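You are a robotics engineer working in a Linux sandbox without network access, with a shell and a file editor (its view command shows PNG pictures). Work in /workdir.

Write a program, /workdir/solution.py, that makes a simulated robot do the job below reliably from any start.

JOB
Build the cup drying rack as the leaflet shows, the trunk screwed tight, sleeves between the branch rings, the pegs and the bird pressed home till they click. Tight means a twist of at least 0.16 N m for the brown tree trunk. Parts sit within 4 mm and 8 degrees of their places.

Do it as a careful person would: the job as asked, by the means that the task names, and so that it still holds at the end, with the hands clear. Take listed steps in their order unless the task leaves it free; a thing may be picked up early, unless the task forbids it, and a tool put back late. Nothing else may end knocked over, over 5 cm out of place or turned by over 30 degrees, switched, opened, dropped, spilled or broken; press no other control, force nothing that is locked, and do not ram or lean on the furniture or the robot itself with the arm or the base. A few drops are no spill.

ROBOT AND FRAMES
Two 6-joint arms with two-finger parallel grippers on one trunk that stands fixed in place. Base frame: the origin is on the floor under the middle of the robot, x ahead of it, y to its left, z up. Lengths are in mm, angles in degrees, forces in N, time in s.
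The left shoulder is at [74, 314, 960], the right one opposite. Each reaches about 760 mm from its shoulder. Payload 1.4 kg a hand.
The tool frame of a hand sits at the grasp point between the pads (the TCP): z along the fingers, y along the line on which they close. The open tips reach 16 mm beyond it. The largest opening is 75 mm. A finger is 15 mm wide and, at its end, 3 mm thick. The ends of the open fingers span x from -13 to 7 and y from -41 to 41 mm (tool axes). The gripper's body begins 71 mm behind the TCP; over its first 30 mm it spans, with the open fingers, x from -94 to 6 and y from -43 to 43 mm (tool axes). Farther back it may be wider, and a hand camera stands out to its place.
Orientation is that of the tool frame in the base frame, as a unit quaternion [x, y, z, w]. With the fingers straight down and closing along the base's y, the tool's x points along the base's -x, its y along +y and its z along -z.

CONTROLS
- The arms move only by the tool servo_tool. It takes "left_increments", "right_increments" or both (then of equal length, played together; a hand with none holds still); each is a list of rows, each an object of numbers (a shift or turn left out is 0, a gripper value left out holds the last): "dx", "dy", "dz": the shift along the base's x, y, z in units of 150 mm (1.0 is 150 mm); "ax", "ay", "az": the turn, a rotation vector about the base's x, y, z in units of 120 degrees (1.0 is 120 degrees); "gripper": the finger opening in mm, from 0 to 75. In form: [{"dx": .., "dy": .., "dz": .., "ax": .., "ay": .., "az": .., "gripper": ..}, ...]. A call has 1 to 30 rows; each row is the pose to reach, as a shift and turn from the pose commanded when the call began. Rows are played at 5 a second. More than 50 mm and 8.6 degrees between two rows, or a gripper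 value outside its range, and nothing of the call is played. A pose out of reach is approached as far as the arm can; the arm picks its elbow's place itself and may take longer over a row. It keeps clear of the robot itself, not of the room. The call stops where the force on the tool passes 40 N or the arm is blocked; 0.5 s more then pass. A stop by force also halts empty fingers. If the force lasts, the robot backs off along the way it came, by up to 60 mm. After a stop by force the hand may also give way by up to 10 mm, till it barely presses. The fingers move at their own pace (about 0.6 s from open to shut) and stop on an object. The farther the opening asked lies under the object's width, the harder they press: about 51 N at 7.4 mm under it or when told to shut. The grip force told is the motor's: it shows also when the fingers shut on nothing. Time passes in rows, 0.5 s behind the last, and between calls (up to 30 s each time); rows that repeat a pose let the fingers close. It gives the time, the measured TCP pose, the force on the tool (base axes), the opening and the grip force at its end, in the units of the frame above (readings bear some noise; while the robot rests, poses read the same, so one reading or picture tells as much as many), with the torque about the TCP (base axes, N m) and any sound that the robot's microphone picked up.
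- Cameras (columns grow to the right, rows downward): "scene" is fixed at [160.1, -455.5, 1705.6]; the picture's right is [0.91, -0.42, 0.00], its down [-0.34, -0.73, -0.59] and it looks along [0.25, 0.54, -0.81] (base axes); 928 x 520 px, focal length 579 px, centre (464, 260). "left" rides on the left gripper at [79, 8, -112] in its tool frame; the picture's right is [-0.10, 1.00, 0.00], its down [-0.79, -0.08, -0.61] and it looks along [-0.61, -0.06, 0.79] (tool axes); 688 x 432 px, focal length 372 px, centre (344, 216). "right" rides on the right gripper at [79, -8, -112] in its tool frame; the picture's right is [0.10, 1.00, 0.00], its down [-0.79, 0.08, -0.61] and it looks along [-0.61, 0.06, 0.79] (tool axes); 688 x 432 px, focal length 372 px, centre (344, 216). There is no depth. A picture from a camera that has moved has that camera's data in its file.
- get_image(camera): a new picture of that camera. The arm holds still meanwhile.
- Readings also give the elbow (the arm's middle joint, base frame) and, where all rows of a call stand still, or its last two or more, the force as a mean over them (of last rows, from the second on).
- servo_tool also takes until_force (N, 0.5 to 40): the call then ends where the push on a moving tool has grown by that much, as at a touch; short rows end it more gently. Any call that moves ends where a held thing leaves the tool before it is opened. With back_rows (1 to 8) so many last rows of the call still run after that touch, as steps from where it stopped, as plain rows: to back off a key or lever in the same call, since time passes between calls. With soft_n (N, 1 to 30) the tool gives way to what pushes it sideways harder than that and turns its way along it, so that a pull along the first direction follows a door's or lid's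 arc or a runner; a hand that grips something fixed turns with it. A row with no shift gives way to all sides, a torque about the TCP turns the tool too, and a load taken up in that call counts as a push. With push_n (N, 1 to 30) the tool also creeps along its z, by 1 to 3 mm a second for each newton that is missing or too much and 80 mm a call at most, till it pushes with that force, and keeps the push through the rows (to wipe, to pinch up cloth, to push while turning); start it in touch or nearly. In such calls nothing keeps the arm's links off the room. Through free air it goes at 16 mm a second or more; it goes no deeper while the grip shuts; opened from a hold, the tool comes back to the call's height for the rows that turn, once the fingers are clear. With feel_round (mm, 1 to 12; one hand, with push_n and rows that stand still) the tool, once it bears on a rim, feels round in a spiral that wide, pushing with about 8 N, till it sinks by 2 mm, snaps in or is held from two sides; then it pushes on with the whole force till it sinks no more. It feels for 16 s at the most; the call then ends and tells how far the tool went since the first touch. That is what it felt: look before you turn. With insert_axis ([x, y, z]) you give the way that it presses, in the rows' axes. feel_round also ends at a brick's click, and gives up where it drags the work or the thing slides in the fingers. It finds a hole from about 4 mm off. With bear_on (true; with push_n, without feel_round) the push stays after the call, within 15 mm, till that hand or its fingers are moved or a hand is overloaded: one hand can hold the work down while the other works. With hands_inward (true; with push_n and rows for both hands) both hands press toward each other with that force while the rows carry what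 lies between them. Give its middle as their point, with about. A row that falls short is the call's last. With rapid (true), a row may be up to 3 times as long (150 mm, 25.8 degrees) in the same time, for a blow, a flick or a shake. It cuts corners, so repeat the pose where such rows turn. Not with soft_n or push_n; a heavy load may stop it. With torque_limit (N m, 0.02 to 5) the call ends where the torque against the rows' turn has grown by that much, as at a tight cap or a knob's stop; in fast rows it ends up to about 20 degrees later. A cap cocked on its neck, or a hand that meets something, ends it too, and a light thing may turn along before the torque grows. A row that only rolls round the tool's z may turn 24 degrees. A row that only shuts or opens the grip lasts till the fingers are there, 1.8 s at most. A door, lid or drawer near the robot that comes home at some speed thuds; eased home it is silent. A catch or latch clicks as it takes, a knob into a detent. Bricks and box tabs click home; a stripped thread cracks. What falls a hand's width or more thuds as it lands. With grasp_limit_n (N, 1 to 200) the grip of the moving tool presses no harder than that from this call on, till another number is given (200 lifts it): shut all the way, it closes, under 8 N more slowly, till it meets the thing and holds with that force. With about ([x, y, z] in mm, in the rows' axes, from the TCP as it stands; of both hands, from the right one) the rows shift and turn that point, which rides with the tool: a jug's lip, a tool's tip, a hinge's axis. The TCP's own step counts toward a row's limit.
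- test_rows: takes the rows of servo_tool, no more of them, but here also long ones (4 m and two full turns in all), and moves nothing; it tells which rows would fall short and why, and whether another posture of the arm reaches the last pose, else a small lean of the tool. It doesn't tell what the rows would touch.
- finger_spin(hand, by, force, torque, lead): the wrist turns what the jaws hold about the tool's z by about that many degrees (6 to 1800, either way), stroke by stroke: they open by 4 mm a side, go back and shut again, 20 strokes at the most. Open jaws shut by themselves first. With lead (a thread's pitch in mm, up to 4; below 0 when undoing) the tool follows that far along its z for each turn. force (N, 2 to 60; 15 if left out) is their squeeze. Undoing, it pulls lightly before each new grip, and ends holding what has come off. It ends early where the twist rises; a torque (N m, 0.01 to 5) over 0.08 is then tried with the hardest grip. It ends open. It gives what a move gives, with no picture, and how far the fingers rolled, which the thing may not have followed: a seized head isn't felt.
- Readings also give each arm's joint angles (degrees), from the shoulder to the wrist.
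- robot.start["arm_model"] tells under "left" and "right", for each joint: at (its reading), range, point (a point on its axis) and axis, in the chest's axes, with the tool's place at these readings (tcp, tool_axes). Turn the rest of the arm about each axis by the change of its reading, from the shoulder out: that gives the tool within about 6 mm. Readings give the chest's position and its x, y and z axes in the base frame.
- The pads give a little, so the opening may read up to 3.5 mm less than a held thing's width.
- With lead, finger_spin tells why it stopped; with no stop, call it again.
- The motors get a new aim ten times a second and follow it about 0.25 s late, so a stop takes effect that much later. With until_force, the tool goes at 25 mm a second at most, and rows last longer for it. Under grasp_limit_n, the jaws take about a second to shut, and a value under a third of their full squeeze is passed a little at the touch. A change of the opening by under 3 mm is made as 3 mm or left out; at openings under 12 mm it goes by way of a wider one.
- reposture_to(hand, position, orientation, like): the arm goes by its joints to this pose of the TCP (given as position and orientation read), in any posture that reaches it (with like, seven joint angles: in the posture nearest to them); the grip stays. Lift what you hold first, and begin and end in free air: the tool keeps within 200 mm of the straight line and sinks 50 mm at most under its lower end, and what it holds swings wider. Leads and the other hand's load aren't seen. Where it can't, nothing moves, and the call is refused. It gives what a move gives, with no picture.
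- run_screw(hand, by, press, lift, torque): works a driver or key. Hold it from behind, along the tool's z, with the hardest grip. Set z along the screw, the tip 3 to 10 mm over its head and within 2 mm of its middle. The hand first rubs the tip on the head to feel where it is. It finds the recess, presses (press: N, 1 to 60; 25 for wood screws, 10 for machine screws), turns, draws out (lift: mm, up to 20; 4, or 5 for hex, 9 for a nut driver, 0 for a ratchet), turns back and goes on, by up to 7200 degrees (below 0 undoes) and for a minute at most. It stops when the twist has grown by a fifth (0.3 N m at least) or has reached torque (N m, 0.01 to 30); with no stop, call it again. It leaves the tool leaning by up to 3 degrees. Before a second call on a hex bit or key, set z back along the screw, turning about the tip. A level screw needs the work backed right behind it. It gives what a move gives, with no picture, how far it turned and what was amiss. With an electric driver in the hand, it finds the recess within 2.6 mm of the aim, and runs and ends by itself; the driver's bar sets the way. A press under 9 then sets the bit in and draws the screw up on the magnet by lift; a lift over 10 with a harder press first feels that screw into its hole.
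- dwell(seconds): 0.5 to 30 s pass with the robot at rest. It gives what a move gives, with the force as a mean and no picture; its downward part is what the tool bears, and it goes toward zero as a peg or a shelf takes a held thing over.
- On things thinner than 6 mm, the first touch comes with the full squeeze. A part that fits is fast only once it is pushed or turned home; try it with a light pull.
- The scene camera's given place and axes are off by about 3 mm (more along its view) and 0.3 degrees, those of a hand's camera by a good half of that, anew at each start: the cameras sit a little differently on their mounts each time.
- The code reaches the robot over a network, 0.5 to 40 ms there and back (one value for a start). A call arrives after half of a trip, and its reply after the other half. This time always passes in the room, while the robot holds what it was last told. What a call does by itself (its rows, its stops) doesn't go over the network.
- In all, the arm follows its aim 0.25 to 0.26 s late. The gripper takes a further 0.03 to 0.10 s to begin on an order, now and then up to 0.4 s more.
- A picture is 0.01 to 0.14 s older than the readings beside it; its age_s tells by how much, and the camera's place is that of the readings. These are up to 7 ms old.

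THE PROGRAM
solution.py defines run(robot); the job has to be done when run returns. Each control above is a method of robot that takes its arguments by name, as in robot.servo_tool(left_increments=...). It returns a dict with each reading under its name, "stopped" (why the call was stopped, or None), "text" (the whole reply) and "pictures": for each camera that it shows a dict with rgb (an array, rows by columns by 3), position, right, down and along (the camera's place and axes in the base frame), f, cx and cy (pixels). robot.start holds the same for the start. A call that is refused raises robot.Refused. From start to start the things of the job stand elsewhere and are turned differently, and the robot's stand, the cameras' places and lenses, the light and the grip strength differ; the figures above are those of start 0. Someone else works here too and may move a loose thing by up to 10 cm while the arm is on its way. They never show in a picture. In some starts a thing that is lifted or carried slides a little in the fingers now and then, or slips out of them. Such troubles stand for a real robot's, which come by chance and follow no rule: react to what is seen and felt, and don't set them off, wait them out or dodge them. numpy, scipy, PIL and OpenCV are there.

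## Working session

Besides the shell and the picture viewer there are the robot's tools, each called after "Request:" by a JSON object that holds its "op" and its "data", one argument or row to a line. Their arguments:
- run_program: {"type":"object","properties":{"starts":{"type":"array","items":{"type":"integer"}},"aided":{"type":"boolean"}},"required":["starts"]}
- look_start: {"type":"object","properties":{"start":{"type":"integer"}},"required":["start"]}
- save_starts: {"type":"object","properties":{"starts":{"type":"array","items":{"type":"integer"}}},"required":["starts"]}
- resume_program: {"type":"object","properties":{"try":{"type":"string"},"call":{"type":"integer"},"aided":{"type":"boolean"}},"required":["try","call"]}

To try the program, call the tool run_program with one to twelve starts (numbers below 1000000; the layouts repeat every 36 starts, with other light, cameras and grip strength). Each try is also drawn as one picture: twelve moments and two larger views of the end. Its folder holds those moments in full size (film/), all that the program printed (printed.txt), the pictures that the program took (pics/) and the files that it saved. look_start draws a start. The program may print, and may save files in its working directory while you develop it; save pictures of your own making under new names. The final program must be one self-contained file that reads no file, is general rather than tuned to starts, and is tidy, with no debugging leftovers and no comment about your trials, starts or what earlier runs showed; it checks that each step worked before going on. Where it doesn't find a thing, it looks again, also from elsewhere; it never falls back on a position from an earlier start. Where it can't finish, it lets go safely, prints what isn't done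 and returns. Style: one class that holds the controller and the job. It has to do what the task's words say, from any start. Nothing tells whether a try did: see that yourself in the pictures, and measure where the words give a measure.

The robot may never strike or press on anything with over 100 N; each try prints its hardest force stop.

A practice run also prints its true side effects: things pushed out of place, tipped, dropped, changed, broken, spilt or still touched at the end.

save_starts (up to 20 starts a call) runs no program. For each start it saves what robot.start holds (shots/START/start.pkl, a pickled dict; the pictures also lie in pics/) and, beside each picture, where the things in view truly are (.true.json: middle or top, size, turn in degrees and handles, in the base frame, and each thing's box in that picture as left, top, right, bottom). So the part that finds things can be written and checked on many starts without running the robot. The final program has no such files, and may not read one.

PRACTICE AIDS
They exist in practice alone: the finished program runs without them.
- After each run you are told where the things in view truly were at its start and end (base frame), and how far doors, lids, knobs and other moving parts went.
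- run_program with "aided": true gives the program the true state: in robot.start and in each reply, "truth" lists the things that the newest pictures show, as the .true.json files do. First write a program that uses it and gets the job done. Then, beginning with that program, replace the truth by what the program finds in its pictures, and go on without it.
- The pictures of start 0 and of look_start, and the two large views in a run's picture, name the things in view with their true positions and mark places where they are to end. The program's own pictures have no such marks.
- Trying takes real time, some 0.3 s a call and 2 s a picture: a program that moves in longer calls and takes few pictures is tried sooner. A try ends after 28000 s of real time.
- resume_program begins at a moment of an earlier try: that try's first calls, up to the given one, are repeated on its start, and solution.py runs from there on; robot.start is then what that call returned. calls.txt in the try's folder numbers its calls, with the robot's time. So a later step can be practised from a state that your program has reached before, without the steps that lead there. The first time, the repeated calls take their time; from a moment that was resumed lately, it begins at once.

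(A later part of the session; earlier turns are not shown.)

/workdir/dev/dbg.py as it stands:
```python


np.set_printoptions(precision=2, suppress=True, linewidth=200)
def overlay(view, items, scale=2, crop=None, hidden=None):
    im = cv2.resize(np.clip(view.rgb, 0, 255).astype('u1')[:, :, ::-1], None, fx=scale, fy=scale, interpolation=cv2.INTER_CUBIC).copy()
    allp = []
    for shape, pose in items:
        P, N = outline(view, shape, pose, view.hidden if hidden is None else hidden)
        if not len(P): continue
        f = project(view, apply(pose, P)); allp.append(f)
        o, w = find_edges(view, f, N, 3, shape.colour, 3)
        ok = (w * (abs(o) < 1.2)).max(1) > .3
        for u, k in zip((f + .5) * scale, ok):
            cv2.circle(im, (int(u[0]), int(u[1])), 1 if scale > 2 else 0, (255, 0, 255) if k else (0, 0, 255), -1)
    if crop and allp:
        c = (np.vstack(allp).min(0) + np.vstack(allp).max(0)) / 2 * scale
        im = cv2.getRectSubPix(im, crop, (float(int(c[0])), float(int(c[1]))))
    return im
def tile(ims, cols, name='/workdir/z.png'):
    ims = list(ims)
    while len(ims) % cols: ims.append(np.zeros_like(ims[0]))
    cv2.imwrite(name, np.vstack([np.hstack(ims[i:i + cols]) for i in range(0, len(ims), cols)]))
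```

```bash
cd /workdir; ls; ls dev runs; wc -l dev/*.py; cat dev/mk.sh; cat dev/geo.py
```

```text
dev
m1.png
m2.png
montage.py
pics
runs
shots
solution.py
start0
z.png
dev:
a1.py
a2.py
a3.py
core0.py
dbg.py
e1.py
e10.py
e11.py
e12.py
e13.py
e14.py
e2.py
e3.py
e4.py
e5.py
e6.py
e7.py
e8.py
e9.py
geo.py
harness.py
lib0.py
load.py
mk.sh
ml.py
mont.py
res5.pkl
shapefit.py
shapes.py
t1.py
t2.py
t3.py
t4.py
t5.py
t6.py
t7.py
vis.py
x1.py

runs:
002_start1
004_start0
005_start0
006_start4
007_start4
008_start4
009_start4
010_start4
011_start4
012_start4
013_start4
014_start4
015_start4
016_start4
017_start4
   17 dev/a1.py
   76 dev/a2.py
   36 dev/a3.py
  194 dev/core0.py
   22 dev/dbg.py
   17 dev/e1.py
   23 dev/e10.py
   14 dev/e11.py
   12 dev/e12.py
   15 dev/e13.py
   21 dev/e14.py
   47 dev/e2.py
   15 dev/e3.py
   34 dev/e4.py
   20 dev/e5.py
   21 dev/e6.py
   20 dev/e7.py
   26 dev/e8.py
   20 dev/e9.py
  134 dev/geo.py
   22 dev/harness.py
   72 dev/lib0.py
    7 dev/load.py
    9 dev/ml.py
    9 dev/mont.py
   41 dev/shapefit.py
  108 dev/shapes.py
   18 dev/t1.py
   12 dev/t2.py
    4 dev/t3.py
   14 dev/t4.py
   30 dev/t5.py
    4 dev/t6.py
   17 dev/t7.py
  182 dev/vis.py
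   88 dev/x1.py
 1421 total
#!/bin/bash
cd /workdir; cat dev/geo.py dev/shapes.py dev/vis.py dev/core0.py dev/dbg.py dev/harness.py dev/x1.py dev/$1.py > solution.py; python3 -c "import ast;ast.parse(open('/workdir/solution.py').read())"
"""Builds the cup drying rack with two soft arms, guided by the cameras on the hands."""
from types import SimpleNamespace

import cv2
import numpy as np
from scipy.optimize import least_squares
from scipy.spatial.transform import Rotation

# ---------------------------------------------------------------- rigid motions (mm, degrees)

X, Y, Z = np.eye(3)


def shift(x=0.0, y=0.0, z=0.0):
    """Translation; the arguments may be arrays."""
    x, y, z = np.broadcast_arrays(x, y, z)
    pose = np.tile(np.eye(4), x.shape + (1, 1))
    pose[..., :3, 3] = np.stack([x, y, z], -1)
    return pose


def turn(axis, angle):
    """Rotation about the x (0), y (1) or z (2) axis; the angle may be an array."""
    angle = np.radians(angle)
    i, j = (axis + 1) % 3, (axis + 2) % 3
    pose = np.tile(np.eye(4), np.shape(angle) + (1, 1))
    pose[..., i, i] = pose[..., j, j] = np.cos(angle)
    pose[..., j, i] = np.sin(angle)
    pose[..., i, j] = -np.sin(angle)
    return pose


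def to_pose(vector):
    """Pose from a shift and a rotation vector."""
    vector = np.asarray(vector, float)
    pose = shift(*np.moveaxis(vector[..., :3], -1, 0))
    pose[..., :3, :3] = Rotation.from_rotvec(vector[..., 3:], degrees=True).as_matrix()
    return pose


def to_vector(pose):
    spin = Rotation.from_matrix(pose[..., :3, :3]).as_rotvec(degrees=True)
    return np.concatenate([pose[..., :3, 3], spin], -1)


def apply(pose, points):
    points = np.asarray(points, float)
    if points.ndim == 1:
        return pose[..., :3, :3] @ points + pose[..., :3, 3]
    return points @ np.swapaxes(pose[..., :3, :3], -1, -2) + pose[..., None, :3, 3]


inv = np.linalg.inv
norm = np.linalg.norm


def wrap(angle, period=360.0):
    return (angle + period / 2) % period - period / 2


def yaw_of(pose):
    return np.degrees(np.arctan2(pose[..., 1, 0], pose[..., 0, 0]))


def lean_of(pose):
    return np.degrees(np.arccos(np.clip(pose[..., 2, 2], -1, 1)))


def upright(pose):
    """The pose with its lean taken out."""
    return shift(*pose[:3, 3]) @ turn(2, yaw_of(pose))


def hand_down(yaw, tilt=0.0):
    """Fingers down, the camera behind them as seen along the yaw, the tips tilted ahead."""
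    return turn(2, yaw) @ turn(1, 180.0 - np.asarray(tilt, float))


def between(first, last, fractions):
    """Poses on the straight way from one pose to another."""
    fractions = np.asarray(fractions, float)[:, None]
    step = to_vector(inv(first) @ last)
    return first @ to_pose(fractions * step)


# ---------------------------------------------------------------- the arms

HANDS = ("left", "right")
ARM_FOOT = {"left": np.array([60.0, 300.0, 960.0]), "right": np.array([60.0, -300.0, 960.0])}
SHOULDER, UPPER_ARM, FOREARM, FOREARM_BEND, WRIST = 20.0, 264.0, 252.24, 13.76, 74.0
TCP_OFFSET = np.array([44.0, 0.0, 166.3])
JOINT_LOW = np.array([-148.0, -88.0, 20.0, -88.0, -88.0, -118.0])
JOINT_HIGH = np.array([148.0, 118.0, 175.0, 88.0, 88.0, 118.0])


def forward(hand, joints):
    """Tool pose for joint angles: swing, shoulder, elbow, wrist pitch, wrist yaw, roll."""
    swing, shoulder, elbow, pitch, yaw, roll = np.moveaxis(np.asarray(joints, float), -1, 0)
    return (shift(*ARM_FOOT[hand]) @ turn(2, swing) @ shift(SHOULDER)
            @ turn(1, shoulder) @ shift(z=UPPER_ARM)
            @ turn(1, elbow - FOREARM_BEND) @ shift(z=FOREARM)
            @ turn(1, pitch + FOREARM_BEND) @ shift(z=WRIST)
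            @ turn(0, yaw) @ turn(2, roll) @ shift(*TCP_OFFSET))


def inverse(hand, pose):
    """Joint angles for a tool pose; beyond the reach the elbow angle falls under its limit."""
    wrist = apply(pose, -TCP_OFFSET) - ARM_FOOT[hand]
    swing = np.degrees(np.arctan2(wrist[..., 1], wrist[..., 0]))
    rot = (turn(2, -swing) @ pose)[..., :3, :3]
    yaw = -np.arcsin(np.clip(rot[..., 1, 2], -1, 1))
    total = np.arctan2(rot[..., 0, 2], rot[..., 2, 2]) % (2 * np.pi)
    roll = np.arctan2(rot[..., 1, 0], rot[..., 1, 1])
    out = np.hypot(wrist[..., 0], wrist[..., 1]) - SHOULDER - WRIST * np.sin(total)
    up = wrist[..., 2] - WRIST * np.cos(total)
    cosine = (out ** 2 + up ** 2 - UPPER_ARM ** 2 - FOREARM ** 2) / (2 * UPPER_ARM * FOREARM)
    bend = np.arccos(np.clip(cosine, -1, 1)) - np.maximum(cosine - 1, 0)
    shoulder = np.arctan2(out, up) - np.arctan2(FOREARM * np.sin(bend), UPPER_ARM + FOREARM * np.cos(bend))
    shoulder, bend, total, yaw, roll = map(np.degrees, (shoulder, bend, total, yaw, roll))
    elbow = bend + FOREARM_BEND
    return np.stack([swing, shoulder, elbow, total - shoulder - elbow, yaw, roll], -1)


def joint_room(joints):
    """Degrees left to the nearest joint limit."""
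    return np.minimum(joints - JOINT_LOW, JOINT_HIGH - joints).min(-1)


def jacobian(hand, joints, point=(0.0, 0.0, 0.0)):
    """Shift (mm) and turn (degrees) of a point of the tool per degree of each joint."""
    poses = forward(hand, np.vstack([joints, joints + 0.01 * np.eye(6)]))
    places = apply(poses, point)
    spins = to_vector(poses[1:] @ inv(poses[0]))[:, 3:]
    return np.hstack([places[1:] - places[0], spins]).T / 0.01
```

```bash
cd /workdir; cat dev/shapes.py; cat dev/vis.py
```

```text
# ---------------------------------------------------------------- shapes, as unions of convex solids

def circle(radius, z=0.0, x=0.0, y=0.0, count=36):
    angle = np.arange(count) * 2 * np.pi / count
    return np.column_stack([x + radius * np.cos(angle), y + radius * np.sin(angle), np.full(count, float(z))])


def lathe(*profile):
    """Convex solid of revolution from (height, radius) pairs."""
    return np.vstack([circle(radius, z) for z, radius in profile])


def ball(centre, radius, count=140):
    k = np.arange(count) + 0.5
    z = 1 - 2 * k / count
    ring = np.sqrt(1 - z * z)
    return np.asarray(centre) + 1.012 * np.asarray(radius) * np.column_stack(
        [ring * np.cos(2.39996 * k), ring * np.sin(2.39996 * k), z])


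def wire(points, radius):
    return [np.vstack([ball(a, radius, 90), ball(b, radius, 90)]) for a, b in zip(points, points[1:])]


def box(xs, ys, zs):
    return np.array([(x, y, z) for x in xs for y in ys for z in zs], float)


def rim(radius, z=0.0, x=0.0, y=0.0, count=20):
    """Edge of a hole: points, and directions that lead from the material into the hole."""
    return np.hstack([circle(radius, z, x, y, count), -circle(1.0, count=count)])


def ledge(first, last, outward, count):
    return np.hstack([np.linspace(first, last, count), np.tile(outward, (count, 1))])


def model(colour, solids=(), marks=()):
    return SimpleNamespace(colour=colour, solids=list(solids), marks=np.vstack([np.empty((0, 6)), *marks]))


def peg_model(colour, length, pin=10.3, pin_r=4.0, collar_r=7.3, collar=2.5, r=5.95, planted=False):
    solids = [lathe((pin, collar_r), (pin + collar, collar_r)), np.vstack([circle(r, pin), ball((0, 0, length - r), r)])]
    return model(colour, solids + ([] if planted else [lathe((0, pin_r - 0.8), (1.2, pin_r), (pin, pin_r))]))


def trunk_model(foot_r=14.0, grip=14.0, cone_r=10.6, shoulder=80.0, r=5.8, top=172.0):
    return model("brown", [lathe((0, foot_r), (grip, foot_r), (shoulder, cone_r)),
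                           lathe((shoulder, r), (top - 1.5, r), (top, r - 1.5))])


def ring_model(colour, reach, elbow=0.75, hub_r=14.0, hub=12.2, root_z=5.5, elbow_z=9.5, tip_z=22.5, r=3.05, tip_r=4.0, hole=6.3):
    solids = [lathe((0, hub_r), (hub, hub_r))]
    for angle in (45, 135, 225, 315):
        path = apply(turn(2, angle), [(hub_r - 1, 0, root_z), (elbow * reach, 0, elbow_z), (reach, 0, tip_z)])
        solids += wire(path, r) + [ball(path[-1], tip_r)]
    return model(colour, solids, [rim(hole, hub)])


def tube_model(colour, r, height, hole):
    return model(colour, [lathe((0, r), (height, r))], [rim(hole, height, count=30)])


def hoop_model(planted=False, r=3.15, bend=18.0, top=62.0, half=6.0, length=11.0, low=54.3, high=70.7, edge=2.7):
    angle = np.radians(np.arange(0, 91, 22.5))
    side = [(0, 35, 11.5 + r)] + [(0, 35 - bend + bend * np.cos(a), top - bend + bend * np.sin(a)) for a in angle]
    path = np.array(side + [(0, -y, z) for _, y, z in side[::-1]])
    low, high = np.array([-half, -length, low]), np.array([half, length, high])
    block = np.vstack([box(*zip(low + cut, high - cut)) for cut in edge * (1 - np.eye(3))])
    pins = [lathe((0, 1.7), (1.5, 2.7), (14, 2.7)) + (0, y, 0) for y in (-35, 35)]
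    return model("white", wire(path, r) + [block] + ([] if planted else pins))


def bird_model():
    tail = apply(shift(7, 0, 20.5) @ turn(1, -18), box((0, 12.6), (-2.9, 2.9), (-2, 2)))
    return model("red", [np.vstack([lathe((0, 11), (14, 11)), ball((0, 0, 15.5), 11.4, 300)]),
                         ball((-5.2, 0, 28.2), 7.1), tail])


# The base: origin in the middle of its top, x towards the pegs.
BASE_HALF = np.array([133.0, 88.0])
BASE_THICK = 20.0
STUD = np.array([14.0, 36.0, 0.0])
WELL = np.array([14.0, -48.0, 0.0])
PEG_HOLES = {kind: [np.array([x, y, 0.0]) for y in (60.0, 20.0, -20.0, -60.0)]
             for kind, x in (("yellow", 70.0), ("teal", 112.0))}
HOOP_PLACES = [np.array([x, 0.0, 0.0]) for x in (-31.0, -58.0, -85.0, -112.0)]
BASE = model("lawn", marks=(
    [rim(9.8, 0, x, y) for holes in PEG_HOLES.values() for x, y, _ in holes]
    + [rim(3.1, 0, x, y, 12) for x, _, _ in HOOP_PLACES for y in (-35, 35)]
    + [rim(20.5, 0, WELL[0], WELL[1], 40)]
    + [ledge((-124, 85 * s, 0), (124, 85 * s, 0), (0, s, 0), 50) for s in (-1, 1)]
    + [ledge((130 * s, -79, 0), (130 * s, 79, 0), (s, 0, 0), 34) for s in (-1, 1)]))

# A finger's cross sections: z, x from, x to, inner and outer y beyond half the opening.
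FINGER = np.array([(16, -6, 6, 0, 3), (0, -17, 7, 0, 6), (-30, -45, 7.5, 1, 14), (-55, -92, 8, 2, 27),
                   (-68, -94, 8, 2, 27)], float)


def hand_solids(width):
    """Fingers and gripper body in the tool frame."""
    solids = [box((-94, 9), (-45, 45), (-95, -62))]
    for side in (-1, 1):
        cuts = [box(xs, side * (width / 2 + ys), (z,)) for z, xs, ys in zip(FINGER[:, 0], FINGER[:, 1:3], FINGER[:, 3:])]
        solids += [np.vstack(pair) for pair in zip(cuts, cuts[1:])]
    return solids


# ---------------------------------------------------------------- pictures

# hue, half width of the hue band (degrees), least saturation
COLOURS = {"lawn": (90, 22, 0.22), "yellow": (48, 11, 0.50), "teal": (178, 24, 0.40), "green": (118, 20, 0.40),
           "orange": (29, 13, 0.55), "brown": (32, 14, 0.52), "pink": (338, 20, 0.22), "red": (2, 14, 0.55),
           "blue": (211, 16, 0.45), "purple": (274, 24, 0.25)}


SWELL = 0.4


def ramp(value, low, high):
    return np.clip((value - low) / (high - low), 0, 1)


def likeness(rgb, colour):
    """How much each pixel of a float picture looks like a named colour, from 0 to 1."""
    hue, saturation, value = np.moveaxis(cv2.cvtColor(rgb, cv2.COLOR_RGB2HSV), -1, 0)
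    if colour == "white":
        return ramp(saturation, 0.50, 0.35) * ramp(value, 35, 60)
    if colour == "black":
        return ramp(value, 120, 80)
    middle, width, least = COLOURS[colour]
    return (ramp(np.abs(wrap(hue - middle)), width + 4, width - 4)
            * ramp(saturation, least - 0.08, least + 0.08) * ramp(value, 22, 42))


def make_view(picture, pose):
    rgb = cv2.GaussianBlur(np.asarray(picture["rgb"], np.float32), (0, 0), 0.7)
    return SimpleNamespace(rgb=rgb, pose=pose, f=picture["f"], centre=np.array([picture["cx"], picture["cy"]]) - 0.5,
                           hidden=np.zeros(rgb.shape[:2], np.uint8))


def pixels(view, seen):
    """Pixels of points that are given in the camera's frame."""
    return view.centre + view.f * seen[..., :2] / np.maximum(seen[..., 2:], 5.0)


def project(view, points):
    return pixels(view, apply(inv(view.pose), points))


def on_level(view, pixel, z):
    """Where the rays through pixels meet the level at height z."""
    pixel = np.asarray(pixel, float)
    ray = np.concatenate([(pixel - view.centre) / view.f, np.ones(pixel.shape[:-1] + (1,))], -1) @ view.pose[:3, :3].T
    return view.pose[:3, 3] + ray * (z - view.pose[2, 3]) / np.minimum(ray[..., 2:], -1e-3)


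def paint(view, solids, pose, grow=0):
    """Mask of the pixels that solids cover."""
    mask = np.zeros(view.rgb.shape[:2], np.uint8)
    to_camera = inv(view.pose) @ pose
    for solid in solids:
        seen = apply(to_camera, solid)
        if seen[:, 2].max() > 10:
            cv2.fillConvexPoly(mask, cv2.convexHull(np.round(8 * pixels(view, seen)).astype(np.int32)), 1, shift=3)
    return cv2.dilate(mask, np.ones((2 * grow + 1, 2 * grow + 1), np.uint8)) if grow else mask


def pick_out(mask, pixel, outside):
    col, row = np.round(pixel).astype(int).T
    inside = (col >= 2) & (row >= 2) & (col < mask.shape[1] - 2) & (row < mask.shape[0] - 2)
    return np.where(inside, mask[np.where(inside, row, 0), np.where(inside, col, 0)], outside)


def outline(view, shape, pose, hidden):
    """The visible edges of a shape: points in its own frame, and their outward directions in the picture."""
    to_camera = inv(view.pose) @ pose
    points, normals = [np.empty((0, 3))], [np.empty((0, 2))]
    for solid in shape.solids:
        seen = apply(to_camera, solid)
        if seen[:, 2].min() < 15:
            continue
        flat = pixels(view, seen)
        hull = cv2.convexHull(flat.astype(np.float32), returnPoints=False).ravel()
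        following = np.roll(hull, -1)
        side = flat[following] - flat[hull]
        length = norm(side, axis=1) + 1e-9
        ends = np.cumsum(length)
        along = np.arange(1.0, ends[-1], max(2.5, ends[-1] / 200))
        k = np.searchsorted(ends, along)
        part = (1 - (ends[k] - along) / length[k])[:, None]
        points.append(solid[hull[k]] * (1 - part) + solid[following[k]] * part)
        normals.append(np.column_stack([side[k, 1], -side[k, 0]]) / length[k, None])
    points, normals = np.vstack(points), np.vstack(normals)
    if shape.solids:
        free = pick_out(paint(view, shape.solids, pose), pixels(view, apply(to_camera, points)) + 2.2 * normals, 1) == 0
        points, normals = points[free], normals[free]
    if len(shape.marks):
        spots, ways = shape.marks[:, :3], shape.marks[:, 3:]
        flat = pixels(view, apply(to_camera, spots))
        side = pixels(view, apply(to_camera, spots + 0.1 * np.cross(Z, ways))) - flat
        across = np.column_stack([side[:, 1], -side[:, 0]]) / (norm(side, axis=1, keepdims=True) + 1e-9)
        across *= np.sign(((pixels(view, apply(to_camera, spots + 0.1 * ways)) - flat) * across).sum(1))[:, None]
        points, normals = np.vstack([points, spots]), np.vstack([normals, across])
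    seen = apply(to_camera, points)
    free = (pick_out(hidden, pixels(view, seen), 1) == 0) & (seen[:, 2] > 15)
    return points[free], normals[free]


def find_edges(view, flat, normals, reach, colour, keep=4):
    """The likeliest edges of a colour along each normal: their offsets in pixels and their weights."""
    steps = np.arange(-reach - 3, reach + 3.01, 0.5)
    grid = (flat[:, None] + steps[None, :, None] * normals[:, None]).astype(np.float32)
    side = np.column_stack([normals[:, 1], -normals[:, 0]]).astype(np.float32)[:, None]
    rgb = sum(cv2.remap(view.rgb, grid + k * side, None, cv2.INTER_LINEAR, borderMode=cv2.BORDER_REPLICATE)
              for k in (-1, 0, 1)) / 3
    like = likeness(rgb, colour)
    change = norm(rgb[:, 4:] - rgb[:, :-4], axis=-1)
    before, here, after = change[:, 3:-5], change[:, 4:-4], change[:, 5:-3]
    contrast = here / (rgb[:, 6:-6].mean(-1) + 25)
    inner, outer = np.maximum(like[:, 1:-11], like[:, 3:-9]), like[:, 11:-1]
    if colour == "white":  # white takes on the tint of what is near it
        pale = rgb.min(-1) / (rgb.max(-1) + 5)
        inner, outer = np.maximum(inner, ramp(pale[:, 2:-10] - pale[:, 10:-2], 0.05, 0.15)), 0.0
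    weight = ((here >= before) & (here > after)) * contrast ** 2 / (contrast ** 2 + 0.09 ** 2) * inner
    weight *= 1 - 0.5 * outer
    offset = steps[6:-6] + 0.25 * (before - after) / np.minimum(before - 2 * here + after, -1e-6)
    best = np.argsort(-weight, axis=1)[:, :keep]
    return np.take_along_axis(offset, best, 1), np.take_along_axis(weight, best, 1)


def spread(shifts, turns, about=(0.0, 0.0, 0.0)):
    """Factor of the covariance of a pose: standard shifts, and standard turns about a point."""
    factor = np.diag(np.concatenate([np.broadcast_to(shifts, 3), np.broadcast_to(turns, 3)]).astype(float))
    factor[:3, 3:] = np.cross(about, np.radians(factor[3:, 3:]).T).T
    return factor


def fit(view, shape, pose, doubt, hidden=None, draws=1500):
    """Moves a shape, within the doubt about its pose, till its outline lies on the picture's edges.

    Gives the pose, the share of the outline that found an edge, the number of such points and the doubt left.
    """
    hidden = view.hidden if hidden is None else hidden
    result = SimpleNamespace(pose=pose, share=0.0, count=0, doubt=doubt)
    doubt = np.column_stack([doubt, np.zeros(6)])  # the last unknown is how far blur swells the outline
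    state, size = np.zeros(doubt.shape[1]), doubt.shape[1]
    for stage, widths in enumerate(((2.0, 1.5), (1.5, 1.0, 0.8), (0.8, 0.6, 0.6))):
        now = pose @ to_pose(doubt @ state)
        points, normals = outline(view, shape, now, hidden)
        if len(points) < 12:
            return result
        nearby = inv(view.pose) @ pose @ to_pose((state + 0.01 * np.vstack([np.zeros(size), np.eye(size)])) @ doubt.T)
        flats = pixels(view, apply(nearby, points))
        slope = ((flats[1:] - flats[0]) * normals).sum(-1).T / 0.01
        range_px = np.median(norm(slope, axis=1))
        reach = int(np.clip(3 * range_px, 4, 30)) if stage == 0 else 4
        slope[:, -1] = SWELL
        offset, weight = find_edges(view, flats[0] + SWELL * state[-1] * normals, normals, reach, shape.colour, 6 if stage == 0 else 3)
        step = np.zeros(size)
        if stage == 0 and range_px > 0.7:
            some = slice(None, None, 1 + len(points) // 160)
            scale, dice = 1.2, np.random.default_rng(0)
            for width in (max(1.5, range_px / 3), max(1.2, range_px / 7)):
                trials = step + scale * dice.standard_normal((draws, size))
                trials[0] = step
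                miss = (trials @ slope[some].T)[..., None] - offset[some]
                score = (weight[some] * np.exp(-0.5 * (miss / width) ** 2)).max(-1).mean(-1)
                step, scale = trials[np.argmax(score - 0.004 * (trials ** 2).sum(1))], 0.35
        for width in widths:
            miss = offset - (slope @ step)[:, None]
            trust = weight * np.exp(-0.25 * (miss / width) ** 2)
            best = np.arange(len(miss)), trust.argmax(1)
            weights = trust[best] * min(1.0, 150 / len(points))
            normal = slope.T @ (slope * weights[:, None]) + np.eye(size)
            step = np.linalg.solve(normal, slope.T @ (weights * offset[best]) - state)
        state = state + step
    found = (weight * (np.abs(offset - (slope @ step)[:, None]) < 1.2)).max(1) > 0.3
    return SimpleNamespace(pose=pose @ to_pose(doubt @ state), share=found.mean(), count=int(found.sum()),
                           doubt=doubt[:, :-1] @ np.linalg.cholesky(inv(normal)[:-1, :-1]), swell=SWELL * state[-1])


def blobs(view, colour, least=12):
    """Masks and centres of the patches of a colour, the largest first."""
    mask = ((likeness(view.rgb, colour) > 0.5) & (view.hidden == 0)).astype(np.uint8)
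    count, labels, stats, centres = cv2.connectedComponentsWithStats(mask)
    order = [k for k in np.argsort(-stats[:, cv2.CC_STAT_AREA]) if k and stats[k, cv2.CC_STAT_AREA] >= least]
    return [SimpleNamespace(mask=labels == k, centre=centres[k], area=stats[k, cv2.CC_STAT_AREA]) for k in order[:30]]
```

```bash
cd /workdir; cat dev/core0.py; cat dev/dbg.py dev/harness.py
```

```text
def top_down(view, values, z, xs, ys):
    """A map of picture values on the level z; 0 where that is hidden or out of view."""
    grid = np.stack([*np.meshgrid(xs, ys), np.full((len(ys), len(xs)), z)], -1)
    flat = project(view, grid).astype(np.float32)
    return cv2.remap(np.where(view.hidden, 0, values).astype(np.float32), flat, None, cv2.INTER_LINEAR)


def best_rectangle(chart, xs, ys, half, yaws):
    """The place and yaw at which a rectangle covers the largest sum of a map."""
    cell, best = xs[1] - xs[0], (-np.inf, None)
    span = np.arange(-int(norm(half) / cell) - 1, int(norm(half) / cell) + 2) * cell
    grid = np.stack([*np.meshgrid(span, span), np.zeros((len(span),) * 2)], -1)
    for yaw in yaws:
        inside = ramp(half - np.abs(apply(turn(2, -yaw), grid)[..., :2]), -cell / 2, cell / 2).prod(-1)
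        _, score, _, (col, row) = cv2.minMaxLoc(cv2.filter2D(chart, -1, inside, borderType=cv2.BORDER_CONSTANT))
        if score > best[0]:
            best = score, shift(xs[col], ys[row]) @ turn(2, yaw)
    return best[0] * cell ** 2 / (4 * half.prod()), best[1]


TABLE = 745.0
FRICTION_LAG = np.array([0.35, 1.45, 0.7, 1.25, 1.1, 0.7])


class RackBuilder:
    def __init__(self, robot):
        self.robot = robot
        self.arms = {hand: SimpleNamespace(offset=np.zeros(6), lag=FRICTION_LAG.copy(), grip=75.0, synced=np.ones(6, bool)) for hand in HANDS}
        self.reply = robot.start
        self.read(robot.start)
        for hand, arm in self.arms.items():
            picture = robot.start["pictures"][hand]
            camera = shift(*picture["position"])
            camera[:3, :3] = Rotation.from_matrix(np.column_stack([picture[k] for k in ("right", "down", "along")])).as_matrix()
            arm.mount = inv(forward(hand, arm.read)) @ camera
            arm.aim = arm.read.copy()
        self.base = None

    def read(self, reply):
        self.reply = reply
        for hand, arm in self.arms.items():
            pose = shift(*reply[hand + "_position"])
            pose[:3, :3] = Rotation.from_quat(reply[hand + "_orientation"]).as_matrix()
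            arm.read = inverse(hand, pose)
            arm.width = reply[hand + "_width"]
        self.news = " ".join([line for line in reply["text"].split("\n") if not line.startswith(("clock", "left_", "right_", "chest", "left joints", "right joints"))])
        if self.news and reply is not self.robot.start: print("      NEWS", self.news)

    def joints(self, hand):
        return self.arms[hand].read + self.arms[hand].offset

    def tool(self, hand):
        return forward(hand, self.joints(hand))

    def send(self, hand, aims, grip=None, **options):
        arm = self.arms[hand]
        arm.grip = arm.grip if grip is None else grip
        start, poses = forward(hand, arm.aim), forward(hand, aims)
        shifts = (poses[:, :3, 3] - start[:3, 3]) / 150
        turns = to_vector(poses @ inv(start))[:, 3:] / 120
        rows = [dict(zip(("dx", "dy", "dz", "ax", "ay", "az", "gripper"), map(float, (*a, *b, arm.grip)))) for a, b in zip(shifts, turns)]
        if grip is None:
            for row in rows: del row["gripper"]
        self.read(self.robot.servo_tool(**{hand + "_increments": rows}, **options))
        arm.aim = np.array(aims[-1])
        whole = not self.reply["stopped"] and "out of reach" not in self.news
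        if not whole or options.keys() - {"grasp_limit_n"}:
            arm.aim = arm.read + np.clip(arm.aim - arm.read, -arm.lag, arm.lag)
            arm.synced[:] = False
        return whole

    def follow(self, hand, path, pace=25.0, grip=None, hold=1, free=True, **options):
        """Leads the joints along a path; each aim runs ahead of its joint by the lag that friction causes."""
        arm = self.arms[hand]
        path = np.vstack([arm.read, np.atleast_2d(path) - arm.offset])
        aims, way, anchor = [arm.aim], np.zeros(6), arm.read
        slack = np.clip(arm.aim - arm.read, -arm.lag, arm.lag) * 0.6
        for first, last in zip(path, path[1:]):
            moving = np.abs(last - anchor) > 0.06
            way = np.where(moving, np.sign(last - anchor), way)
            anchor = np.where(moving, last, anchor)
            slack = np.where(way != 0, way * arm.lag, slack)
            step = to_vector(inv(forward(hand, first)) @ forward(hand, last))
            count = int(np.ceil(max(norm(step[:3]) / pace, norm(step[3:]) / min(6.5, pace / 3), 1e-6)))
            for k in range(1, count + 1):
                aim = first + (last - first) * k / count + slack
                jump = to_vector(inv(forward(hand, aims[-1])) @ forward(hand, aim))
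                parts = int(np.ceil(max(norm(jump[:3]) / 45, norm(jump[3:]) / 8, 1e-6)))
                aims += list(np.linspace(aims[-1], aim, parts + 1)[1:])
        aims = np.clip(aims[1:] + aims[-1:] * hold, JOINT_LOW + 0.3, JOINT_HIGH - 0.3)
        before = arm.read
        for k in range(0, len(aims), 30):
            if not self.send(hand, aims[k:k + 30], grip, **options):
                return False
        if free:
            moved = (np.abs(arm.read - before) > 0.4) & (way != 0)
            error = arm.read + way * arm.lag - arm.aim
            self.lastinfo = (way * moved, arm.aim - arm.read)
            arm.lag -= 0.12 * np.clip(error * way, -1, 1) * (moved & arm.synced)
            arm.aim = arm.aim + error * moved * np.where(arm.synced, 0.25, 1.0)
            arm.synced |= moved
        return True

    def glide(self, hand, pose, pace=12.0, **options):
        now = self.tool(hand)
        count = 1 + int(norm(pose[:3, 3] - now[:3, 3]) / 25)
        return self.follow(hand, inverse(hand, between(now, pose, np.arange(1, count + 1) / count)), pace, **options)

    def swing(self, hand, pose, **options):
        q = inverse(hand, pose)
        if joint_room(q) < 1: print("UNREACHABLE", q)
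        return self.follow(hand, q, 30.0, **options)

    def look(self, hand):
        arm = self.arms[hand]
        tool = self.tool(hand)
        view = make_view(self.robot.get_image(camera=hand)["pictures"][hand], tool @ arm.mount)
        view.hand, view.read, view.tool, view.width = hand, arm.read, tool, arm.width
        view.hidden = paint(view, hand_solids(arm.width), tool, 5)
        return view

    def search_base(self, view, wobble=(0.0,)):
        xs, ys = np.arange(120, 760, 6.0), np.arange(-330, 380, 6.0)
        lawn = likeness(view.rgb, "lawn")
        trials = []
        for pitch in wobble:
            for roll in wobble:
                guess = SimpleNamespace(**{**vars(view), "pose": view.pose @ turn(0, pitch) @ turn(1, roll)})
                chart = top_down(guess, 1.5 * lawn - 0.5, TABLE + BASE_THICK, xs, ys)
                cover, pose = best_rectangle(chart, xs, ys, BASE_HALF - 3, np.arange(0, 180, 6))
                outside = np.maximum(chart, 0).sum() * 36 / (4 * (BASE_HALF - 3).prod()) - cover
                trials.append((cover - outside, view.pose @ inv(guess.pose) @ shift(z=TABLE + BASE_THICK) @ pose))
        trials.sort(key=lambda trial: -trial[0])
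        fits = [fit(view, BASE, pose @ turn(2, flip), spread(5, (1.5, 1.5, 2.5)), draws=3000) for _, pose in trials[:3] for flip in (0, 180)]
        best = max(fits, key=lambda found: found.share)
        best = fit(view, BASE, best.pose, spread(2, 1))
        0 and print("   search base", [round(f.share, 2) for f in fits], best.share, best.count, to_vector(best.pose))
        return best if best.share > 0.8 and best.count > 120 else None

    def solve_offsets(self, sights):
        def misfit(values):
            base = shift(*values[:3]) @ turn(2, values[3])
            errors = [values[4:].reshape(2, 9) / [0.7, 0.8, 1.0, 2.0, 1.5, 2.0, 1.2, 1.2, 1.2], [(values[2] - TABLE - BASE_THICK) / 1.0]]
            for hand, joints, seen in sights:
                own = values[4:].reshape(2, 9)[HANDS.index(hand)]
                camera = forward(hand, joints + own[:6]) @ shift(*own[6:]) @ mounts[hand]
                errors.append(to_vector(inv(base @ inv(seen)) @ camera) / [1, 1, 1, 0.2, 0.2, 0.2])
            return np.concatenate([np.ravel(e) for e in errors])
        mounts = {hand: arm.mount for hand, arm in self.arms.items()}
        start = np.concatenate([self.base[:3, 3], [yaw_of(self.base)], np.zeros(18)])
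        result = least_squares(misfit, start, loss="soft_l1", f_scale=1.5)
        values = result.x
        self.base = shift(*values[:3]) @ turn(2, values[3])
        for hand, own in zip(HANDS, values[4:].reshape(2, 9)):
            self.arms[hand].offset = own[:6]
        0 and print("   calib", values[:4], values[4:13], values[13:], "rms", result.fun[19:].reshape(-1, 6).std(0))
        return values[4:].reshape(2, 9)[:, 6:]

    def see_base(self, view, scale=1.0):
        found = fit(view, BASE, self.base, spread(3 * scale, 0.8 * scale, apply(inv(self.base), view.pose[:3, 3])))
        return found if found.share > 0.7 and found.count > 60 else None

    def park(self, hand):
        side = 1 if hand == "left" else -1
        self.swing(hand, shift(300, side * 450, 1000) @ hand_down(side * 30, 5))

    def calibrate(self):
        sights = []
        for hand in ("right", "left"):
            side = 1 if hand == "left" else -1
            self.park(HANDS[1 - HANDS.index(hand)])
            self.swing(hand, shift(310, side * 20 + 20, 990) @ hand_down(-side * 10, 5), grip=75)
            view = self.look(hand)
            found = self.search_base(view, (-4, -2, 0, 2, 4))
            if self.base is None: self.base = upright(found.pose)
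            sights.append((hand, view.read, inv(view.pose) @ found.pose)); self.solve_offsets(sights)
            for yaw, tilt, back, height in ((50, 0, 70, 150), (-40, 0, 90, 130), (0, 20, 60, 160), (0, -10, 60, 100)):
                place = self.base[:3, 3]
                out = place[:2] - ARM_FOOT[hand][:2]
                yaw += np.degrees(np.arctan2(out[1], out[0]))
                pose = shift(*place) @ turn(2, yaw) @ shift(-back, 0, height) @ hand_down(0, tilt)
                while joint_room(inverse(hand, pose)) < 4:
                    pose = shift(*(-10 * out / norm(out)), -2) @ pose
                self.swing(hand, pose)
                0 and print("   err", to_vector(inv(pose) @ self.tool(hand)), self.arms[hand].lag)
                view = self.look(hand)
                found = self.see_base(view, 2)
                if found:
                    sights.append((hand, view.read, inv(view.pose) @ found.pose)); shifts = self.solve_offsets(sights)
            self.swing(hand, shift(320, side * 150, 980) @ hand_down(-side * 10, 0))
        for hand, own in zip(HANDS, shifts):
            self.arms[hand].mount = shift(*own) @ self.arms[hand].mount


np.set_printoptions(precision=2, suppress=True, linewidth=200)
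def overlay(view, items, scale=2, crop=None, hidden=None):
    im = cv2.resize(np.clip(view.rgb, 0, 255).astype('u1')[:, :, ::-1], None, fx=scale, fy=scale, interpolation=cv2.INTER_CUBIC).copy()
    allp = []
    for shape, pose in items:
        P, N = outline(view, shape, pose, view.hidden if hidden is None else hidden)
        if not len(P): continue
        f = project(view, apply(pose, P)); allp.append(f)
        o, w = find_edges(view, f, N, 3, shape.colour, 3)
        ok = (w * (abs(o) < 1.2)).max(1) > .3
        for u, k in zip((f + .5) * scale, ok):
            cv2.circle(im, (int(u[0]), int(u[1])), 1 if scale > 2 else 0, (255, 0, 255) if k else (0, 0, 255), -1)
    if crop and allp:
        c = (np.vstack(allp).min(0) + np.vstack(allp).max(0)) / 2 * scale
        im = cv2.getRectSubPix(im, crop, (float(int(c[0])), float(int(c[1]))))
    return im
def tile(ims, cols, name='/workdir/z.png'):
    ims = list(ims)
    while len(ims) % cols: ims.append(np.zeros_like(ims[0]))
    cv2.imwrite(name, np.vstack([np.hstack(ims[i:i + cols]) for i in range(0, len(ims), cols)]))


import pickle, os, glob, time
class Counted:
    def __init__(self, robot, n=0):
        self._r, self.n, self.start, self.Refused = robot, n, robot.start, robot.Refused
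    def __getattr__(self, name):
        f = getattr(self._r, name)
        def call(*a, **k):
            self.n += 1
            return f(*a, **k)
        return call
def checkpoint(B, tag=''):
    d = {k: v for k, v in B.__dict__.items() if k not in ('robot', 'reply')}
    pickle.dump(d, open(f'state_{B.robot.n}.pkl', 'wb')); print('CHECKPOINT', B.robot.n, tag)
def restore(cls, robot, folder, n):
    B = cls.__new__(cls); B.__dict__.update(pickle.load(open(f'/workdir/runs/{folder}/state_{n}.pkl', 'rb')))
    B.robot = Counted(robot, n); B.read(robot.start); return B
LOG = []
def keep(v, **more):
    w = SimpleNamespace(**{**vars(v), **more}); w.rgb = w.rgb.astype('f2'); LOG.append(w); pickle.dump(LOG, open('views.pkl', 'wb')); return v
def save(name, ims, cols=3): tile(ims, cols, name + '.png')
```

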